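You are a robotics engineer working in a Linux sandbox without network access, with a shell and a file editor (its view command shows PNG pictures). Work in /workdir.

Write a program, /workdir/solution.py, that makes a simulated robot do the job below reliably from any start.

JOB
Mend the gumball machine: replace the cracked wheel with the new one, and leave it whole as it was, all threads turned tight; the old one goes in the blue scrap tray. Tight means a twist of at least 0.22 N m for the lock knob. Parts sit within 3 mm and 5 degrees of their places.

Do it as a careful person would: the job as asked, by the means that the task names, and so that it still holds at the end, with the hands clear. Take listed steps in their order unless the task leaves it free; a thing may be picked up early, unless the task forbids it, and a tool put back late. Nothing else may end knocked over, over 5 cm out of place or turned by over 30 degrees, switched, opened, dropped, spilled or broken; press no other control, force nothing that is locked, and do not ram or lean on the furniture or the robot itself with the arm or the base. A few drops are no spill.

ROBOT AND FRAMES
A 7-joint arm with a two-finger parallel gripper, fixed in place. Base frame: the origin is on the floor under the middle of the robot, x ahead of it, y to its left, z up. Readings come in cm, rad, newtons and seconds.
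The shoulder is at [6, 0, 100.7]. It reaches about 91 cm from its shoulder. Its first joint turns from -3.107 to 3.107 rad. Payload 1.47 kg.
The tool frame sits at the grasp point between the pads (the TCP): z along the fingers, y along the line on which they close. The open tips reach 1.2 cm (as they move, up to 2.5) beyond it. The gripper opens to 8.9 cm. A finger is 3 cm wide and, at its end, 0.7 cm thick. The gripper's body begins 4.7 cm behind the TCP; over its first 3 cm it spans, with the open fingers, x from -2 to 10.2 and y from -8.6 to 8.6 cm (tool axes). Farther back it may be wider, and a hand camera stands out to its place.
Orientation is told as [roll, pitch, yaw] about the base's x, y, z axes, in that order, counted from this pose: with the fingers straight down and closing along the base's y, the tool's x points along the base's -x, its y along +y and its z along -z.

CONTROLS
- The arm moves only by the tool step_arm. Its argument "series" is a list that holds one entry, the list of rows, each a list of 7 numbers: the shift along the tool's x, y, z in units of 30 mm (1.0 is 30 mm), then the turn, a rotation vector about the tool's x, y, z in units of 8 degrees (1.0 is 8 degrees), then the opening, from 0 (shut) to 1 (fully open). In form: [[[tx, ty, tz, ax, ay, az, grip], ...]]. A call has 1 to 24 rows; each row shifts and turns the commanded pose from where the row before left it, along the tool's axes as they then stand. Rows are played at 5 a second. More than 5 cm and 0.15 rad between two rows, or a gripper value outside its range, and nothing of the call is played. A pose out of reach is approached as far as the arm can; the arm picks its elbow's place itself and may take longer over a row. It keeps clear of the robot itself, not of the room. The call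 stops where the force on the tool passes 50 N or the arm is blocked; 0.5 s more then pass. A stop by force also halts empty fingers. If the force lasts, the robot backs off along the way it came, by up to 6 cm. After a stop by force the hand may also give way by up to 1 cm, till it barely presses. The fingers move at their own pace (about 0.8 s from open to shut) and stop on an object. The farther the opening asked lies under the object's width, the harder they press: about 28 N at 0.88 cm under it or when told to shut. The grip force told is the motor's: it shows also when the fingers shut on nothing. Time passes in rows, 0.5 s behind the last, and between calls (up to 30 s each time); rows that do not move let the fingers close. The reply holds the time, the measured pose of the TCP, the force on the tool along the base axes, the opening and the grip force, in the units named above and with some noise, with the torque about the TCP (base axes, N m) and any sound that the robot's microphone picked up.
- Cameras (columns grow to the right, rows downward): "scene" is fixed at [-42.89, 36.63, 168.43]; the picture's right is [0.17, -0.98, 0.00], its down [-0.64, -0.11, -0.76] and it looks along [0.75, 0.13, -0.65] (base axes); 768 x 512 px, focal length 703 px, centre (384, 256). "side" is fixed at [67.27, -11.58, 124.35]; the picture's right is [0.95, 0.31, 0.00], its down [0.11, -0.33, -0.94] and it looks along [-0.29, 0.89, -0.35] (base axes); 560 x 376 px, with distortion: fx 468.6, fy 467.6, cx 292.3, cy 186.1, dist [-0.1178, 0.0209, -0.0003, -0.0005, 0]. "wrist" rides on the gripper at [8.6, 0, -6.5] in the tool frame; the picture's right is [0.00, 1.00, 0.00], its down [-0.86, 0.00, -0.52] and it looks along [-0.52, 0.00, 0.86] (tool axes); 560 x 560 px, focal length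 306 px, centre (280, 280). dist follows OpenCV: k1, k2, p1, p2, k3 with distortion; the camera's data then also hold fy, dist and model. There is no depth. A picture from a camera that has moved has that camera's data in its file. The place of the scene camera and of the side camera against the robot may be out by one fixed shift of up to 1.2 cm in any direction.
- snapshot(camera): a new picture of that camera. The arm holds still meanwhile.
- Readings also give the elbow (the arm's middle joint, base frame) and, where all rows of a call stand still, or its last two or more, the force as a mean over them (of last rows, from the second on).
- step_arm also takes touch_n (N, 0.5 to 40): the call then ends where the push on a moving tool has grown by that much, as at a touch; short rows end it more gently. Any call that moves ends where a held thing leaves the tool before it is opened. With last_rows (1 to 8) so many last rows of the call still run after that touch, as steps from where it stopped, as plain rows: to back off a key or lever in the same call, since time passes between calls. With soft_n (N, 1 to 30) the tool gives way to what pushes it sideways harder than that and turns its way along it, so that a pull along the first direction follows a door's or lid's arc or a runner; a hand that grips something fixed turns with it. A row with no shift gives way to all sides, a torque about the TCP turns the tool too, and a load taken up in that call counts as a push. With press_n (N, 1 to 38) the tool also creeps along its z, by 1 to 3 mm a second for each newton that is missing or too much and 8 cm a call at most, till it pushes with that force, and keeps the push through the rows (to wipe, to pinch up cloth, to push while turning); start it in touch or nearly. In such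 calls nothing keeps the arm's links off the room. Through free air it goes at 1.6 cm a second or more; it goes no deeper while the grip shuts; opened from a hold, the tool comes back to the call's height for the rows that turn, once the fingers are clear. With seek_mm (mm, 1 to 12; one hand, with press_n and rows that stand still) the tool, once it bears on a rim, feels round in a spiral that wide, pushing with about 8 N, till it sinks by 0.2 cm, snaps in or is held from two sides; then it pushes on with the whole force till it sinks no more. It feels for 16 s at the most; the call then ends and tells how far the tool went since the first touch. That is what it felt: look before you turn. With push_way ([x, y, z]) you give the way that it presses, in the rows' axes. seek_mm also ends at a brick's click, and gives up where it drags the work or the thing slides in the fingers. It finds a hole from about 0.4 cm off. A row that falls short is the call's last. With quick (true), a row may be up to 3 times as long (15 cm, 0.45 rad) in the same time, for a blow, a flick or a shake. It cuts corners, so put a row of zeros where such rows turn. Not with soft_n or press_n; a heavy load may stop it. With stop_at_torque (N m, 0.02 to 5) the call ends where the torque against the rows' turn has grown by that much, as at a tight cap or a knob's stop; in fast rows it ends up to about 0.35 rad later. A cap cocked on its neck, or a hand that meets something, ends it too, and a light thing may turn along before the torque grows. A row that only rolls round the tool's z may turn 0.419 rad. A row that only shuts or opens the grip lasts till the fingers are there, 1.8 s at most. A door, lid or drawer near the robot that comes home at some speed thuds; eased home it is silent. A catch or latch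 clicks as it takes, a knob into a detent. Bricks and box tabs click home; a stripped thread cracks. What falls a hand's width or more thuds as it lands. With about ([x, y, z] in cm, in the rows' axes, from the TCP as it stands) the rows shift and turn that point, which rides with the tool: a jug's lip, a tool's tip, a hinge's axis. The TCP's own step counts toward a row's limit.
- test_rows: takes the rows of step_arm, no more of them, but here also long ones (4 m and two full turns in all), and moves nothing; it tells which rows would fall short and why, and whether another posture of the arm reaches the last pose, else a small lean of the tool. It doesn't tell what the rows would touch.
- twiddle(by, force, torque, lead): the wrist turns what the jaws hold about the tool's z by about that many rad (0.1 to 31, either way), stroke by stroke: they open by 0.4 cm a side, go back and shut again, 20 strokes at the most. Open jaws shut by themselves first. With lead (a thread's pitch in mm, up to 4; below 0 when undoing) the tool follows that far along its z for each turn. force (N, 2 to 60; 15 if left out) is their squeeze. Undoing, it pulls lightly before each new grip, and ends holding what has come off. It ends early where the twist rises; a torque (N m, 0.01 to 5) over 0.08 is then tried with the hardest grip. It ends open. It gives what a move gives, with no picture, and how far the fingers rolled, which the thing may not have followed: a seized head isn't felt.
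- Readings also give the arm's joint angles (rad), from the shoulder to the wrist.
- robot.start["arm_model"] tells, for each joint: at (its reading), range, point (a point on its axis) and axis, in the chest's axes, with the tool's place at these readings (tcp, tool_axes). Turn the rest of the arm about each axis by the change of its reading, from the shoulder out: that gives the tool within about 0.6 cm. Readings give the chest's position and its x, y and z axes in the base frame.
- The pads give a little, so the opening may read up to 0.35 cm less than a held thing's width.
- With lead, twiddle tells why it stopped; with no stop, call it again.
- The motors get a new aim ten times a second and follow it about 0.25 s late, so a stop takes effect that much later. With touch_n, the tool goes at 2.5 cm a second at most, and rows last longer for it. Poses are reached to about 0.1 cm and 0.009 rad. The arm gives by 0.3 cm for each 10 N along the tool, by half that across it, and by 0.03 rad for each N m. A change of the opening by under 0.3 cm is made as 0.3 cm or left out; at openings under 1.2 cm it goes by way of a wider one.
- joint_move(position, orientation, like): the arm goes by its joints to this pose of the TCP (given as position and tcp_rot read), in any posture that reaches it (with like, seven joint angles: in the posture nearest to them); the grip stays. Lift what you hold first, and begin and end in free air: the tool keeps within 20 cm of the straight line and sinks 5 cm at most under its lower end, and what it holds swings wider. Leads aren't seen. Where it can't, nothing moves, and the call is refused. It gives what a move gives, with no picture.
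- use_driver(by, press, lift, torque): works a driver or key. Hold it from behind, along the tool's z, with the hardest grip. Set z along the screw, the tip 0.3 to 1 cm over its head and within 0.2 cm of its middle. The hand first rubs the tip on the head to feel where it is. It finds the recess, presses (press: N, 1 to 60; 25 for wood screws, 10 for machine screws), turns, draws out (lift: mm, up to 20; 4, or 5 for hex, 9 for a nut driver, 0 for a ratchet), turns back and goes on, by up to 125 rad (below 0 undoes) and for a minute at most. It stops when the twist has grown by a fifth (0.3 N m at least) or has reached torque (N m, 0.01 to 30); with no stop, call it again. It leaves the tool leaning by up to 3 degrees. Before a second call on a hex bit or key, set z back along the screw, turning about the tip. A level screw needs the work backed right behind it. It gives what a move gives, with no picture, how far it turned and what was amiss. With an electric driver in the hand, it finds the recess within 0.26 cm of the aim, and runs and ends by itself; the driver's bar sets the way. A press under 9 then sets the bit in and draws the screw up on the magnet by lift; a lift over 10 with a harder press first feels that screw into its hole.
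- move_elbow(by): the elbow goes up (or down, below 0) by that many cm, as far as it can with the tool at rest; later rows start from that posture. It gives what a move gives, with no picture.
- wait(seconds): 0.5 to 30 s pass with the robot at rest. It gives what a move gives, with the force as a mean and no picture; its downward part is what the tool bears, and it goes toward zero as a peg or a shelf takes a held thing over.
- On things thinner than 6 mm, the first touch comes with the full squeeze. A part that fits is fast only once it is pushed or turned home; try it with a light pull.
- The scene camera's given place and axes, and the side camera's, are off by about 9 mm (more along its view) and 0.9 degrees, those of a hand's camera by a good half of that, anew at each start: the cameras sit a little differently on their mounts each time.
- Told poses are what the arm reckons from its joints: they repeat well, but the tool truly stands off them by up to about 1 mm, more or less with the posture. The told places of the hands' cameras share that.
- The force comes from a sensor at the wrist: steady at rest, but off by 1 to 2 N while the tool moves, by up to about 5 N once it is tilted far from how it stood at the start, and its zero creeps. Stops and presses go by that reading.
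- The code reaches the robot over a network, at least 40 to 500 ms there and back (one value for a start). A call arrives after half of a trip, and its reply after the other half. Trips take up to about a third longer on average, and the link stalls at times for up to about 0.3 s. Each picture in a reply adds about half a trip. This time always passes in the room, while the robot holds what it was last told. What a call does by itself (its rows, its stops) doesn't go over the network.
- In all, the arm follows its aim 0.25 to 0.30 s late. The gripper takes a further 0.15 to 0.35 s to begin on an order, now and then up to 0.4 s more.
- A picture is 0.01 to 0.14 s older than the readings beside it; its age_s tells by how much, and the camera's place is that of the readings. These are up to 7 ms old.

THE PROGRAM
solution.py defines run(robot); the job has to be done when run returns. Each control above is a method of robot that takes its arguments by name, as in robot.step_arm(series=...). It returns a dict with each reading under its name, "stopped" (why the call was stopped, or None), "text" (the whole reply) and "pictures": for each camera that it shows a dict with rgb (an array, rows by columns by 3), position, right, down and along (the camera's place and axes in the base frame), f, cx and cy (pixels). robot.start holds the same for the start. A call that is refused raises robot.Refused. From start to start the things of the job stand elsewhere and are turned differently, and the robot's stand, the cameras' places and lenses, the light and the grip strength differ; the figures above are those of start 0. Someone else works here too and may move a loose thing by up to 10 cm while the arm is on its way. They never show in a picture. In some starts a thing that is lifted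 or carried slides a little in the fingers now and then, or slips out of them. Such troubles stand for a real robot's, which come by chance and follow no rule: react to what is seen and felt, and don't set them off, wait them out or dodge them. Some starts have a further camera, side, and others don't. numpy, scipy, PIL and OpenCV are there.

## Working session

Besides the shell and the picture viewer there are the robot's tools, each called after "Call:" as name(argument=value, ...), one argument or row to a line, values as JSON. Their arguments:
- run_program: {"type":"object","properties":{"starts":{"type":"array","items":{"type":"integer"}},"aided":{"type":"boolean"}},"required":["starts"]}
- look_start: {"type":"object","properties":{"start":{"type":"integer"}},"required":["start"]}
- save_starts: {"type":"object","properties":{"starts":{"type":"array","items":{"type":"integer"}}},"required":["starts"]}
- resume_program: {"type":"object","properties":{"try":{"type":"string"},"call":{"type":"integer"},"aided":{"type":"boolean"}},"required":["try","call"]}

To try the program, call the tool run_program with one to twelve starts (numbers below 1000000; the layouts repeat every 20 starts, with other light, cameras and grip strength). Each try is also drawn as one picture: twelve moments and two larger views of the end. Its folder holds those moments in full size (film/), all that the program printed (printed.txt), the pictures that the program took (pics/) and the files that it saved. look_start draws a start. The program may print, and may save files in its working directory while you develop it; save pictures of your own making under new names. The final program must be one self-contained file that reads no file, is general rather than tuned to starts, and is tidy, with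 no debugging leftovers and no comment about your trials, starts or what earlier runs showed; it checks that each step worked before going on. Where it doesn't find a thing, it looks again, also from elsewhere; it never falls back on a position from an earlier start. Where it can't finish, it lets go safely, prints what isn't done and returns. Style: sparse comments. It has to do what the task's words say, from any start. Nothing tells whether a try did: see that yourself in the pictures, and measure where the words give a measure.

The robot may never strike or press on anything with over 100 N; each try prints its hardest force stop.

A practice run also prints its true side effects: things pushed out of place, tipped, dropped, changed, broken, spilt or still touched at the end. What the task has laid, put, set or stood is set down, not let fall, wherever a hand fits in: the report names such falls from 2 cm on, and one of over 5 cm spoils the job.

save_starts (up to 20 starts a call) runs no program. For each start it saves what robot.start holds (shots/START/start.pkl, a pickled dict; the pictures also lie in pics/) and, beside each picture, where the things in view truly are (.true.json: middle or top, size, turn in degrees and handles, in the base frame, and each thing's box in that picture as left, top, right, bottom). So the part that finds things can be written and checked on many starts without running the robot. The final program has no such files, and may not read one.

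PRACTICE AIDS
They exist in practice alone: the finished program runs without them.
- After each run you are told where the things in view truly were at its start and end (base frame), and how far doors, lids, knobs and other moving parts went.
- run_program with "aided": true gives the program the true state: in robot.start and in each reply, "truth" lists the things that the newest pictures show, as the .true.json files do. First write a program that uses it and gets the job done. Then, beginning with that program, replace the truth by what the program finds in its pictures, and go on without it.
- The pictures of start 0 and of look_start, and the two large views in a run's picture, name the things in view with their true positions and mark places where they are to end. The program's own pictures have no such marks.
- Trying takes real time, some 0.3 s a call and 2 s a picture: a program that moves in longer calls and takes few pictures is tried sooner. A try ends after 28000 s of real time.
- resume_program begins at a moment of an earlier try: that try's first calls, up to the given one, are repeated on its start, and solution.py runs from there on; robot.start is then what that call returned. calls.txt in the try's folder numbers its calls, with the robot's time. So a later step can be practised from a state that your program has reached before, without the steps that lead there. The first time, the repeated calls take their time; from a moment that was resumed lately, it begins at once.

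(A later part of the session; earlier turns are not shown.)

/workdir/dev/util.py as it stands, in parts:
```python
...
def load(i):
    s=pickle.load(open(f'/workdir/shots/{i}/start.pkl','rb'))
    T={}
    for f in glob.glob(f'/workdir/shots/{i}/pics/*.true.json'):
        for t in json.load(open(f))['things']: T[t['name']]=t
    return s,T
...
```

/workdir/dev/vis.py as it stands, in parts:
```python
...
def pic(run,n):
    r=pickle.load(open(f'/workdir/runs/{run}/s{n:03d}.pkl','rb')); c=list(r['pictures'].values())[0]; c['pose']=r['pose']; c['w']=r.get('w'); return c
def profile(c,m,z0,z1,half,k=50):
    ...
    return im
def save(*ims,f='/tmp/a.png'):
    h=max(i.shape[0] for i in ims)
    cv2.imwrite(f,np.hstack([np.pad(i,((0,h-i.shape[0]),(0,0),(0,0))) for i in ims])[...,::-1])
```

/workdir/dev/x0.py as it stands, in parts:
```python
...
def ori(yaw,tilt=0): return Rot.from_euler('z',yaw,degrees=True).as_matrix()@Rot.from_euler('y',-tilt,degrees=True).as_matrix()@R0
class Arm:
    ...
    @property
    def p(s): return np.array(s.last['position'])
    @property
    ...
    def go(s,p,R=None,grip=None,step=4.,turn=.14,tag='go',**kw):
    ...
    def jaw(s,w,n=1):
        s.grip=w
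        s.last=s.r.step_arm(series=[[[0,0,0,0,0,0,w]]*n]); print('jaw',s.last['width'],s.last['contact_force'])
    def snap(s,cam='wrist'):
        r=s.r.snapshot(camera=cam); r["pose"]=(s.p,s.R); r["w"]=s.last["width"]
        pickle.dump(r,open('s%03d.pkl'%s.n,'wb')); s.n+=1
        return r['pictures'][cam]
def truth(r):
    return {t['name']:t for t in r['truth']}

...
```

```bash
cd /workdir; cat > dev/e13.py <<'E'
def run(robot):
    a=Arm(robot); a.grip=.45
    def kn(): return truth(a.last)['lock knob']['yaw'],truth(a.last)['machine body']['yaw']
    def roll(r,n,**k): a.last=robot.step_arm(series=[[[0,0,0,0,0,np.degrees(r)/8/n,a.grip]]*n],**k)
    def back(z,dx=0):
        a.grip=.45; a.jaw(.45); roll(-1.5-a.last['joint angles'][6],14); a.cp,a.cR=a.p,a.R
        R=ori(np.degrees(a.last['tcp_rot'][2])); a.go(np.array([35.34,43.15,z])+dx*R[:,0],R); a.jaw(0)
    def slow(n=24,d=.07):
        L=[]
        for i in range(n): roll(d,1); L.append(round(100*a.last['moment'][2]))
        print(L,kn(),a.last['contact_force'])
    print('slow'); back(95.4); slow()
    print('fast'); back(95.4); roll(3.2,8); print(a.last['moment'],kn())
    print('mid'); back(95.4); roll(2.4,24); print(a.last['moment'],kn())
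    print('deep'); back(94.3); slow()
    print('shallow'); back(96.1); slow()
    print('tw'); back(95.2); a.last=robot.twiddle(by=3,force=60,torque=.5); print(a.last['stopped'],kn())
    print('tw'); a.last=robot.twiddle(by=3,force=60,torque=.5); print(a.last['stopped'],kn())
    print('slow'); back(95.0); slow()
E
cat dev/x0.py dev/e13.py > solution.py
```

```text
(no output)
```

Call:
resume_program(
  try="013_start6",
  call=241,
  aided=true,
)

```text
start 6: the program ran to its end; ended at 1045 s after 128 calls; force stops 0; side effects: gm knob is still touched; picture: runs/016_start6/film.png
truly, at the start (base frame, cm): new wheel middle [25.4, 56.8, 75.0], turned -77.0 degrees; baffle plate middle [35.3, 43.1, 81.5], turned -45.0 degrees; clear globe middle [35.3, 43.1, 85.9], turned -45.0 degrees; globe lid middle [35.3, 43.1, 91.3], turned -45.0 degrees; lock knob middle [35.3, 43.1, 93.4], turned -45.0 degrees; cracked wheel middle [35.3, 43.1, 79.6], turned -45.0 degrees; blue scrap tray top [8.7, 63.5, 74.4], turned -44.0 degrees; machine body middle [35.0, 42.8, 83.7], turned -45.0 degrees
truly, at the end (base frame, cm): new wheel middle [35.3, 43.1, 79.6], turned -50.0 degrees; baffle plate middle [35.4, 43.1, 81.5], turned -47.0 degrees; clear globe middle [35.3, 43.0, 85.9], turned -46.0 degrees; globe lid middle [35.4, 43.1, 91.3], turned -46.0 degrees; lock knob middle [35.3, 43.1, 93.4], turned 160.0 degrees; cracked wheel middle [8.8, 63.7, 75.4], turned -1.0 degrees; blue scrap tray top [8.7, 63.5, 74.4], turned -44.0 degrees; machine body middle [34.9, 42.8, 83.7], turned -46.0 degrees; blue scrap tray middle [8.7, 63.5, 75.1], turned -44.0 degrees; gumball machine leaflet middle [57.6, 79.9, 87.3], turned -49.0 degrees
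slow
jaw 4.05 [0.2, 0.2, 0.7]
jaw 2.69 [-0.8, -0.6, 0.5]
[15, 11, 9, 10, 22, 28, 37, 29, 23, 21, 26, 26, 20, 18, 13, 10, 13, 16, 20, 26, 22, 28, 23, 22] (179.0, -45.0) [0.0, -0.1, 0.2]
fast
jaw 4.0 [-0.2, 0.1, 0.2]
jaw 2.69 [-1.4, -1.3, 0.7]
[0.02, 0.06, 0.23] (178.0, -45.0)
mid
jaw 4.0 [0.0, 0.0, 0.1]
jaw 2.69 [1.1, 2.0, 0.2]
[0.02, 0.02, 0.22] (177.0, -45.0)
deep
jaw 4.0 [-0.2, 0.0, 0.1]
jaw 2.65 [-0.4, -0.5, 0.5]
[28, 23, 22, 17, 20, 19, 15, 15, 24, 23, 22, 20, 20, 23, 21, 18, 22, 16, 13, 14, 12, 20, 18, 24] (164.0, -45.0) [0.0, 1.1, -0.1]
shallow
jaw 4.05 [0.0, 0.3, 0.0]
jaw 2.69 [0.3, -0.1, 0.3]
[20, 24, 24, 25, 24, 19, 19, 18, 13, 8, 13, 33, 26, 22, 21, 25, 23, 19, 16, 14, 15, 18, 23, 22] (162.0, -45.0) [-0.1, 0.0, 0.0]
tw
jaw 3.96 [0.4, -0.1, -0.2]
jaw 2.69 [1.2, 0.9, 0.2]
None (162.0, -45.0)
tw
None (161.0, -46.0)
slow
jaw 4.07 [0.2, 0.2, -0.1]
jaw 2.69 [0.5, 0.1, -0.1]
[21, 22, 28, 26, 25, 22, 20, 18, 14, 7, 18, 27, 27, 22, 20, 26, 25, 20, 17, 12, 14, 16, 15, 19] (160.0, -46.0) [0.4, 0.3, -0.2]
```

```bash
cd /workdir; tail -1 runs/016_start6/calls.txt; cat > dev/e14.py <<'E'
def run(robot):
    a=Arm(robot); a.grip=.45
    def kn(): return truth(a.last)['lock knob']['yaw']
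    def roll(r,n,**k): a.last=robot.step_arm(series=[[[0,0,0,0,0,np.degrees(r)/8/n,a.grip]]*n],**k)
    a.jaw(.45); roll(1.8-a.last['joint angles'][6],14); a.cp,a.cR=a.p,a.R
    R=ori(np.degrees(a.last['tcp_rot'][2])); a.go(np.array([35.34,43.15,95.2]),R); z0=a.last['moment'][2]; a.jaw(0); print(z0,a.last['moment'],kn(),a.last['gripper_force'])
    L=[]
    for i in range(60): roll(-.05,1); L.append('%d:%d'%(kn(),-100*a.last['moment'][2]))
    print(' '.join(L))
E
cat dev/x0.py dev/e14.py > solution.py
```

```text
369 1045.3 s step_arm
```

Call:
resume_program(
  try="016_start6",
  call=369,
  aided=true,
)

```text
start 6: the program ran to its end; ended at 1116 s after 64 calls; force stops 0; side effects: gm knob is still touched; picture: runs/017_start6/film.png
truly, at the start (base frame, cm): new wheel middle [25.4, 56.8, 75.0], turned -77.0 degrees; baffle plate middle [35.3, 43.1, 81.5], turned -45.0 degrees; clear globe middle [35.3, 43.1, 85.9], turned -45.0 degrees; globe lid middle [35.3, 43.1, 91.3], turned -45.0 degrees; lock knob middle [35.3, 43.1, 93.4], turned -45.0 degrees; cracked wheel middle [35.3, 43.1, 79.6], turned -45.0 degrees; blue scrap tray top [8.7, 63.5, 74.4], turned -44.0 degrees; machine body middle [35.0, 42.8, 83.7], turned -45.0 degrees
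truly, at the end (base frame, cm): new wheel middle [35.3, 43.2, 79.6], turned -49.0 degrees; baffle plate middle [35.3, 43.2, 81.5], turned -45.0 degrees; clear globe middle [35.2, 43.1, 85.9], turned -44.0 degrees; globe lid middle [35.3, 43.2, 91.3], turned -45.0 degrees; lock knob middle [35.3, 43.2, 93.4], turned 169.0 degrees; cracked wheel middle [8.8, 63.7, 75.4], turned -1.0 degrees; blue scrap tray top [8.7, 63.5, 74.4], turned -44.0 degrees; machine body middle [34.9, 42.8, 83.7], turned -45.0 degrees; blue scrap tray middle [8.7, 63.5, 75.1], turned -44.0 degrees; gumball machine leaflet middle [57.6, 79.9, 87.3], turned -49.0 degrees
jaw 4.05 [0.1, 0.3, 0.1]
jaw 2.65 [0.4, -0.2, 0.2]
0.01 [-0.04, 0.04, 0.05] 160.0 25.9
160:28 161:21 161:20 161:21 161:24 161:23 162:21 162:18 162:15 162:12 162:8 162:10 162:8 162:7 162:15 162:16 162:19 163:18 163:28 163:28 163:24 163:25 164:20 164:20 164:9 164:14 164:15 164:10 164:5 164:9 164:11 164:16 165:26 165:27 165:17 165:19 165:21 166:20 166:22 166:25 166:21 166:15 166:15 167:10 167:9 167:12 167:11 167:11 167:14 167:20 167:20 167:25 168:25 168:25 169:24 169:22 169:17 169:18 169:16 169:14
```

Call:
resume_program(
  try="004_start6",
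  call=35,
  aided=true,
)

```text
start 6: the program ran to its end; ended at 135 s after 64 calls; force stops 0; side effects: gm knob is still touched; picture: runs/018_start6/film.png
truly, at the start (base frame, cm): new wheel middle [25.4, 56.8, 75.0], turned -77.0 degrees; baffle plate middle [35.3, 43.1, 81.5], turned -45.0 degrees; clear globe middle [35.3, 43.1, 85.9], turned -45.0 degrees; globe lid middle [35.3, 43.1, 91.3], turned -45.0 degrees; lock knob middle [35.3, 43.1, 93.4], turned -45.0 degrees; cracked wheel middle [35.3, 43.1, 79.6], turned -45.0 degrees; blue scrap tray top [8.7, 63.5, 74.4], turned -44.0 degrees; machine body middle [35.0, 42.8, 83.7], turned -45.0 degrees
truly, at the end (base frame, cm): new wheel middle [25.4, 56.8, 75.0], turned -77.0 degrees; baffle plate middle [35.3, 43.1, 81.5], turned -45.0 degrees; clear globe middle [35.3, 43.1, 85.9], turned -45.0 degrees; globe lid middle [35.3, 43.1, 91.3], turned -45.0 degrees; lock knob middle [35.3, 43.1, 93.4], turned 126.0 degrees; cracked wheel middle [35.3, 43.1, 79.6], turned -45.0 degrees; blue scrap tray top [8.7, 63.5, 74.4], turned -44.0 degrees; machine body middle [35.0, 42.7, 83.7], turned -45.0 degrees; blue scrap tray middle [8.7, 63.5, 75.1], turned -44.0 degrees; gumball machine leaflet middle [57.6, 79.9, 87.3], turned -49.0 degrees
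jaw 4.0 [-0.5, -0.2, 0.1]
jaw 2.69 [-0.1, 0.4, 0.1]
-0.01 [-0.03, -0.04, 0.0] -45.0 25.9
-42:9 -39:7 -37:6 -34:6 -31:7 -28:6 -25:4 -22:6 -20:3 -17:5 -14:3 -11:2 -8:3 -5:3 -2:4 1:3 3:3 6:4 9:2 12:2 15:3 18:3 20:2 23:4 26:3 29:4 32:3 35:3 37:3 40:3 43:2 46:2 49:4 52:2 55:2 58:4 61:3 63:4 66:3 69:3 72:3 75:3 78:2 81:3 83:2 86:3 89:3 92:3 95:2 98:3 100:3 103:3 106:4 109:3 112:3 115:2 118:3 121:2 123:2 126:3
```

```bash
cd /workdir; mkdir -p src; cat > src/a_head.py <<'E'
"""Mend the gumball machine: strip it down to the wheel, swap that, and build it up again.

Lengths are in cm. A part's own frame has its origin in the middle of its underside.
"""
from dataclasses import dataclass, field

import cv2
import numpy as np
from scipy.spatial.transform import Rotation

UP = np.array([0.0, 0.0, 1.0])
FINGERS_DOWN = np.diag([-1.0, 1.0, -1.0])


class Trouble(Exception):
    """A step did not work."""


def unit(v):
    return v / (np.linalg.norm(v, axis=-1, keepdims=True) + 1e-12)


def turn(vector):
    return Rotation.from_rotvec(vector).as_matrix()


def wrap(angle, period=2 * np.pi):
    return (angle + period / 2) % period - period / 2


def radial(angles):
    return np.stack([np.cos(angles), np.sin(angles), np.zeros_like(angles)], -1)


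def fingertip(width):
    """How far the fingertips reach beyond the TCP at this opening."""
    return np.interp(width, [0, 2, 3.5, 5.1, 7, 8.9], [2.55, 2.55, 2.46, 2.27, 1.85, 1.21])

E
cat > src/c_vision.py <<'E'

# ---------------------------------------------------------------- pictures

class View:
    """One picture with its camera; mount is the correction to the told place of the camera."""

    def __init__(self, picture, mount=None, tool=None):
        self.rgb = np.asarray(picture["rgb"])
        self.told = np.array(picture["position"], float)
        self.told_axes = np.array([picture[k] for k in ("right", "down", "along")], float)
        self.focal = np.array([picture["f"], picture.get("fy", picture["f"])])
        self.centre = np.array([picture["cx"], picture["cy"]]) - 0.5
        self.bend = np.array(picture.get("dist", [0, 0]))[:2]
        self.tool = tool
        self.aim(np.zeros(6) if mount is None else mount)
        self.smooth = cv2.GaussianBlur(self.rgb.astype(np.float32), (0, 0), 0.8)
        self.slopes = None

    def aim(self, mount):
        self.eye = self.told + mount[:3] @ self.told_axes
        self.axes = turn(mount[3:]) @ self.told_axes

    def project(self, points):
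        q = (points - self.eye) @ self.axes.T
        xy = q[..., :2] / np.maximum(q[..., 2:], 0.5)
        if self.bend.any():
            r2 = np.minimum((xy ** 2).sum(-1, keepdims=True), 1.0)
            xy = xy * (1 + self.bend[0] * r2 + self.bend[1] * r2 ** 2)
        return xy * self.focal + self.centre

    def on_plane(self, pixels, z):
        rays = np.c_[(pixels - self.centre) / self.focal, np.ones(len(pixels))] @ self.axes
        return self.eye + rays * ((z - self.eye[2]) / np.minimum(rays[:, 2], -1e-3))[:, None]

    def sees(self, points):
        """Whether points are in the picture and not behind the fingers."""
        uv = self.project(points)
        rows, columns = self.rgb.shape[:2]
        ok = (uv > 3).all(-1) & (uv[..., 0] < columns - 4) & (uv[..., 1] < rows - 4)
        if self.tool is None:
            return ok
        place, axes, width = self.tool
        eye, q = (self.eye - place) @ axes, (points - place) @ axes
        tip, half = fingertip(width), width / 2
        way = q - eye
        way[np.abs(way) < 1e-9] = 1e-9
        boxes = [((-2.5, -6, -9), (2.5, 6, -4.4))]
        for side in (-1, 1):
            for inner, outer, back, front in ((-0.15, 0.9, -2, 0.12), (-0.15, 1.3, -4, -0.8),
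                                              (-1.0, 5.0, -9, -3.3)):
                ys = sorted((side * (half + inner), side * (half + outer)))
                boxes.append(((-1.65, ys[0], tip + back), (1.65, ys[1], tip + front)))
        for low, high in boxes:
            a, b = (low - eye) / way, (high - eye) / way
            enter, leave = np.minimum(a, b).max(-1), np.maximum(a, b).min(-1)
            ok &= ~((enter < leave) & (enter < 1) & (leave > 0))
        return ok

    def sample(self, image, uv):
        flat = uv.reshape(-1, 2).astype(np.float32)
        rows = np.pad(flat, ((0, -len(flat) % 1024), (0, 0))).reshape(-1, 1024, 2)
        out = cv2.remap(image, rows, None, cv2.INTER_LINEAR, borderMode=cv2.BORDER_REPLICATE)
        return out.reshape((-1,) + image.shape[2:])[:len(flat)].reshape(uv.shape[:-1] + image.shape[2:])

    def edge_field(self):
        """Edge direction (as cos and sin of twice its angle), weighted by how clear the edge is."""
        if self.slopes is None:
            gx = cv2.Sobel(self.smooth, cv2.CV_32F, 1, 0) / 8
            gy = cv2.Sobel(self.smooth, cv2.CV_32F, 0, 1) / 8
            xx, yy, xy = (gx * gx).mean(-1), (gy * gy).mean(-1), (gx * gy).mean(-1)
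            self.grain = max(0.5, float(np.sqrt(np.percentile((xx + yy)[xx + yy > 1e-3], 35))))
            total = xx + yy + (2.5 * self.grain) ** 2
            self.slopes = np.dstack([(xx - yy) / total, 2 * xy / total])
        return self.slopes


def outline(shape, eye, yaw=None, pitch=0.22):
    """Points and tangents of the edges of a shape that are visible from an eye in its frame."""
    points, tangents = [], []
    rings = [(0, 0, r, z) for r, z in shape.rings]
    if shape.holes and yaw is not None:
        count, away, r, z = shape.holes
        rings += [(*(away * radial(np.array(yaw + 2 * np.pi * k / count)))[:2], r, z) for k in range(count)]
    for x, y, r, z in rings:
        angles = np.linspace(0, 2 * np.pi, max(14, int(2 * np.pi * r / pitch)), endpoint=False)
        points.append(r * radial(angles) + (x, y, z))
        tangents.append(radial(angles + np.pi / 2))
    distance, bearing = np.hypot(*eye[:2]) + 1e-6, np.arctan2(eye[1], eye[0])
    for r0, z0, r1, z1 in shape.flanks:
        steps = max(1, int(np.hypot(r1 - r0, z1 - z0) / pitch * 1.5))
        t = (np.arange(steps) + 0.5) / steps
        r, z = r0 + (r1 - r0) * t, z0 + (z1 - z0) * t
        slope = (r1 - r0) / (z1 - z0)
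        cosine = (r + slope * (eye[2] - z)) / distance
        there = np.abs(cosine) < 1
        for side in (-1, 1):
            out = radial(bearing + side * np.arccos(cosine[there]))
            points.append(out * r[there, None] + z[there, None] * UP)
            tangents.append(np.cross(out - slope * UP, eye - points[-1]))
    points, tangents = np.concatenate(points), unit(np.concatenate(tangents))
    way = eye - points
    way[np.abs(way[:, 2]) < 1e-6, 2] = 1e-6
    nearest = -(points[:, :2] * way[:, :2]).sum(1) / ((way[:, :2] ** 2).sum(1) + 1e-9)
    seen = np.ones(len(points), bool)
    for outer, inner, z0, z1 in shape.solids:
        a, b = (z0 + 0.02 - points[:, 2]) / way[:, 2], (z1 - 0.02 - points[:, 2]) / way[:, 2]
        a, b = np.maximum(np.minimum(a, b), 0), np.minimum(np.maximum(a, b), 1)
        radii = [np.hypot(*(points[:, :2] + t[:, None] * way[:, :2]).T) for t in (np.clip(nearest, a, b), a, b)]
        seen &= ~((a < b) & (radii[0] < outer - 0.04) & (np.maximum(radii[1], radii[2]) > inner))
    return points[seen], tangents[seen]


@dataclass
class Pose:
    """Where a part is: its origin, its lean (a rotation vector) and the bearing of one of its holes."""
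    place: np.ndarray
    lean: np.ndarray = field(default_factory=lambda: np.zeros(3))
    yaw: float = None
    score: float = 0.0

    def moved(self, step):
        yaw = None if self.yaw is None else self.yaw + step[5]
        return Pose(self.place + step[:3], self.lean + (step[3], step[4], 0), yaw)

    def carry(self, points, spin=0.0):
        return points @ (turn(self.lean) @ turn(spin * UP)).T + self.place


def edges_in(view, shape, pose):
    """The visible edge points of a posed shape, with their pixels and their normals in the picture."""
    points, tangents = outline(shape, (view.eye - pose.place) @ turn(pose.lean), pose.yaw)
    world = pose.carry(points)
    seen = view.sees(world)
    points, tangents, world = points[seen], tangents[seen], world[seen]
    uv = view.project(world)
    along = unit(view.project(pose.carry(points + 0.01 * tangents)) - uv)
    return points, uv, along[:, ::-1] * (1, -1)


def agreement(view, uv, normals):
    field_ = view.sample(view.edge_field(), uv)
    nx, ny = normals[..., 0], normals[..., 1]
    return field_[..., 0] * (nx * nx - ny * ny) + field_[..., 1] * 2 * nx * ny


def nearest_edges(view, uv, normals, reach):
    """Offset along each normal to the likeliest edge, and how far that can be trusted."""
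    view.edge_field()
    steps = np.arange(-reach - 1, reach + 1.01, 0.5)
    line = view.sample(view.smooth, uv[:, None] + steps[None, :, None] * normals[:, None])
    slope = np.sqrt(((line[:, 2:] - line[:, :-2]) ** 2).mean(-1))
    left, mid, right = slope[:, :-2], slope[:, 1:-1], slope[:, 2:]
    steps = steps[2:-2]
    clear = mid ** 2 / (mid ** 2 + (3 * view.grain) ** 2) * (mid / (mid.max(1, keepdims=True) + 1e-6)) ** 0.3
    merit = np.where((mid >= left) & (mid > right), clear * np.exp(-0.5 * (steps / (0.7 * reach)) ** 2), 0)
    rows, best = np.arange(len(uv)), merit.argmax(1)
    left, mid, right = left[rows, best], mid[rows, best], right[rows, best]
    offset = steps[best] + 0.25 * np.clip((left - right) / np.minimum(left - 2 * mid + right, -1e-6), -1, 1)
    trust = np.clip(agreement(view, uv + offset[:, None] * normals, normals), 0, 1)
    return offset, trust * (merit[rows, best] > 0)


FLAT = (5.0, 5.0, 0, 0, 0, 1.0)
FREE = (1.0, 1.0, 1.0, 0.2, 0.2, 1.0)
MOUNT_SPREAD = np.array([0.4, 0.4, 0.4, 0.008, 0.008, 0.008])


def fit(views, shape, pose, spread=FLAT, reaches=(4, 3, 2, 2, 1.5, 1.5), mount=None):
    """Pull a pose, and the camera's mount if one is given, onto the edges in some pictures."""
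    spread = np.r_[spread, MOUNT_SPREAD if mount is not None else np.zeros(6)]
    if pose.yaw is None:
        spread[5] = 0
    free = np.flatnonzero(spread)
    total = np.r_[np.zeros(6), np.zeros(6) if mount is None else mount]
    for reach in reaches:
        normal, right = np.diag(spread[free] ** -2.0), -total[free] * spread[free] ** -2.0
        for view in views:
            points, uv, normals = edges_in(view, shape, pose)
            if len(points) < 8:
                continue
            offset, trust = nearest_edges(view, uv, normals, reach)
            slopes = []
            for k in free:
                step = np.eye(12)[k] * 1e-4
                if k >= 6:
                    view.aim(total[6:] + step[6:])
                slopes.append(((view.project(pose.moved(step).carry(points, step[5])) - uv) * normals).sum(1) / 1e-4)
            if mount is not None:
                view.aim(total[6:])
            slopes = np.array(slopes).T
            weight = 0.5 * trust / (1 + (offset / (0.4 * reach)) ** 2) ** 2
            normal += slopes.T @ (weight[:, None] * slopes)
            right += slopes.T @ (weight * offset)
        step = np.zeros(12)
        step[free] = np.linalg.solve(normal, right)
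        pose, total = pose.moved(step), total + step
        if mount is not None:
            mount[:] = total[6:]
            for view in views:
                view.aim(mount)
    pose.score = rate(views, shape, pose)
    return pose


def rate(views, shape, pose):
    """The share of a posed shape's visible edges that the pictures bear out."""
    good = count = 0
    for view in views:
        _, uv, normals = edges_in(view, shape, pose)
        if len(uv) >= 8:
            offset, trust = nearest_edges(view, uv, normals, 2)
            good, count = good + (trust * np.exp(-0.5 * offset ** 2)).sum(), count + len(uv)
    return float(good / (count + 10))

E
cat > dev/data.py <<'E'
import sys,glob,pickle,importlib,numpy as np,cv2
exec(''.join(open(f).read() for f in sorted(glob.glob('/workdir/src/[a-f]_*.py'))),globals())
def rec(run,n):
    r=pickle.load(open(f'/workdir/runs/{run}/s{n:03d}.pkl','rb')); return r
def view(run,n,mount=None):
    r=rec(run,n); c=r['pictures']['wrist']; return View(c,mount,(r['pose'][0],r['pose'][1],r['w'])),{t['name']:t for t in r['truth']}
def overlay(v,shape,pose,size=450,pad=12,color=(0,255,0)):
    _,uv,n=edges_in(v,shape,pose)
    if len(uv)==0: return cv2.resize(v.rgb,(size,size))
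    lo,hi=uv.min(0)-pad,uv.max(0)+pad; c=(lo+hi)/2; k=size/(hi-lo).max()
    M=np.array([[k,0,size/2-k*c[0]],[0,k,size/2-k*c[1]]]); im=cv2.warpAffine(v.rgb,M,(size,size),flags=cv2.INTER_CUBIC)
    for p in uv@M[:,:2].T+M[:,2]: cv2.circle(im,(int(p[0]*8),int(p[1]*8)),7,color,-1,cv2.LINE_AA,3)
    return im
def grid(ims,c,f='/tmp/a.png'):
    ims=list(ims)
    while len(ims)%c: ims.append(ims[0]*0)
    cv2.imwrite(f,np.vstack([np.hstack(ims[i:i+c]) for i in range(0,len(ims),c)])[...,::-1])
def label(im,t): cv2.putText(im,str(t),(3,16),0,.5,(0,0,0),3); cv2.putText(im,str(t),(3,16),0,.5,(255,255,0),1); return im
E
cat > src/b_parts.py <<'E'

# ---------------------------------------------------------------- the parts

@dataclass
class Shape:
    """A round body: rims (r, z), flanks (r, z, r, z), solid tubes (outer r, inner r, z, z) and holes."""
    rings: list
    flanks: list
    solids: list
    holes: tuple = None

    def plus(self, other, height):
        return Shape(self.rings + [(r, z + height) for r, z in other.rings],
                     self.flanks + [(a, b + height, c, d + height) for a, b, c, d in other.flanks],
                     self.solids + [(a, b, c + height, d + height) for a, b, c, d in other.solids],
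                     other.holes and (*other.holes[:3], other.holes[3] + height))


def flanks(*profile):
    return [(*a, *b) for a, b in zip(profile, profile[1:])]


def disc_with_hub(radius, thick, hub, top, holes):
    return Shape([(radius, 0), (radius, thick), (hub, top), (0.3, top)],
                 [(radius, 0, radius, thick), (hub, thick, hub, top)],
                 [(radius, 0, 0, thick), (hub, 0, thick - 0.1, top)], holes and (*holes, thick))


BODY = Shape([(5.7, 0), (4.5, 7.4), (4.1, 7.4)],
             flanks((5.7, 0.3), (5.1, 1.7), (4.7, 3.1), (4.5, 4.5), (4.5, 7.4)) + [(0.25, 8.5, 0.25, 19.3)],
             [(5.7, 0, 0, 0.3), (5.1, 0, 0, 1.7), (4.7, 0, 0, 3.1), (4.5, 0, 0, 4.6), (4.5, 4.1, 4.5, 7.4)])
WHEEL = disc_with_hub(3.5, 0.6, 1.0, 2.0, (3, 2.25, 0.75))
BAFFLE = disc_with_hub(4.0, 0.3, 0.85, 1.7, (4, 2.3, 0.8))
LID = disc_with_hub(2.9, 1.0, 1.2, 2.1, None)
KNOB = Shape([(1.3, 0.2), (1.3, 1.8)], [(1.3, 0.2, 1.3, 1.8)], [(1.3, 0, 0.2, 1.8)])
GLOBE = Shape([(2.5, 9.8), (4.0, 0)],
              flanks(*[(5.15 * np.cos(a), 4.3 + 5.15 * np.sin(a)) for a in np.linspace(-0.7, 1.05, 30)])
              + [(2.5, 8.9, 2.5, 9.8)], [])

E
cat > dev/cal0.py <<'E'
import sys; sys.path.insert(0,'/workdir/dev')
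from data import *
M=BODY.plus(LID,16.3).plus(KNOB,18.4)
mount=np.zeros(6)
V=[view('003_start6',n)[0] for n in range(7)]
p=fit(V,M,Pose(np.array([35.35,43.13,74.])),(1,1,.5,0,0,0),(10,8,6,5,4,4,3,3,2,2,2,1.5,1.5),mount)
print(p,mount.round(4))
grid([overlay(V[i],M.plus(GLOBE,7),p,600) for i in (2,4,5)],3)
E
python3 dev/cal0.py
```

```text
Pose(place=array([35.40169576, 43.02539177, 73.95273751]), lean=array([0., 0., 0.]), yaw=None, score=0.4080382950540812) [ 0.009  -0.0935 -0.2224 -0.0036  0.0038 -0.0041]
```

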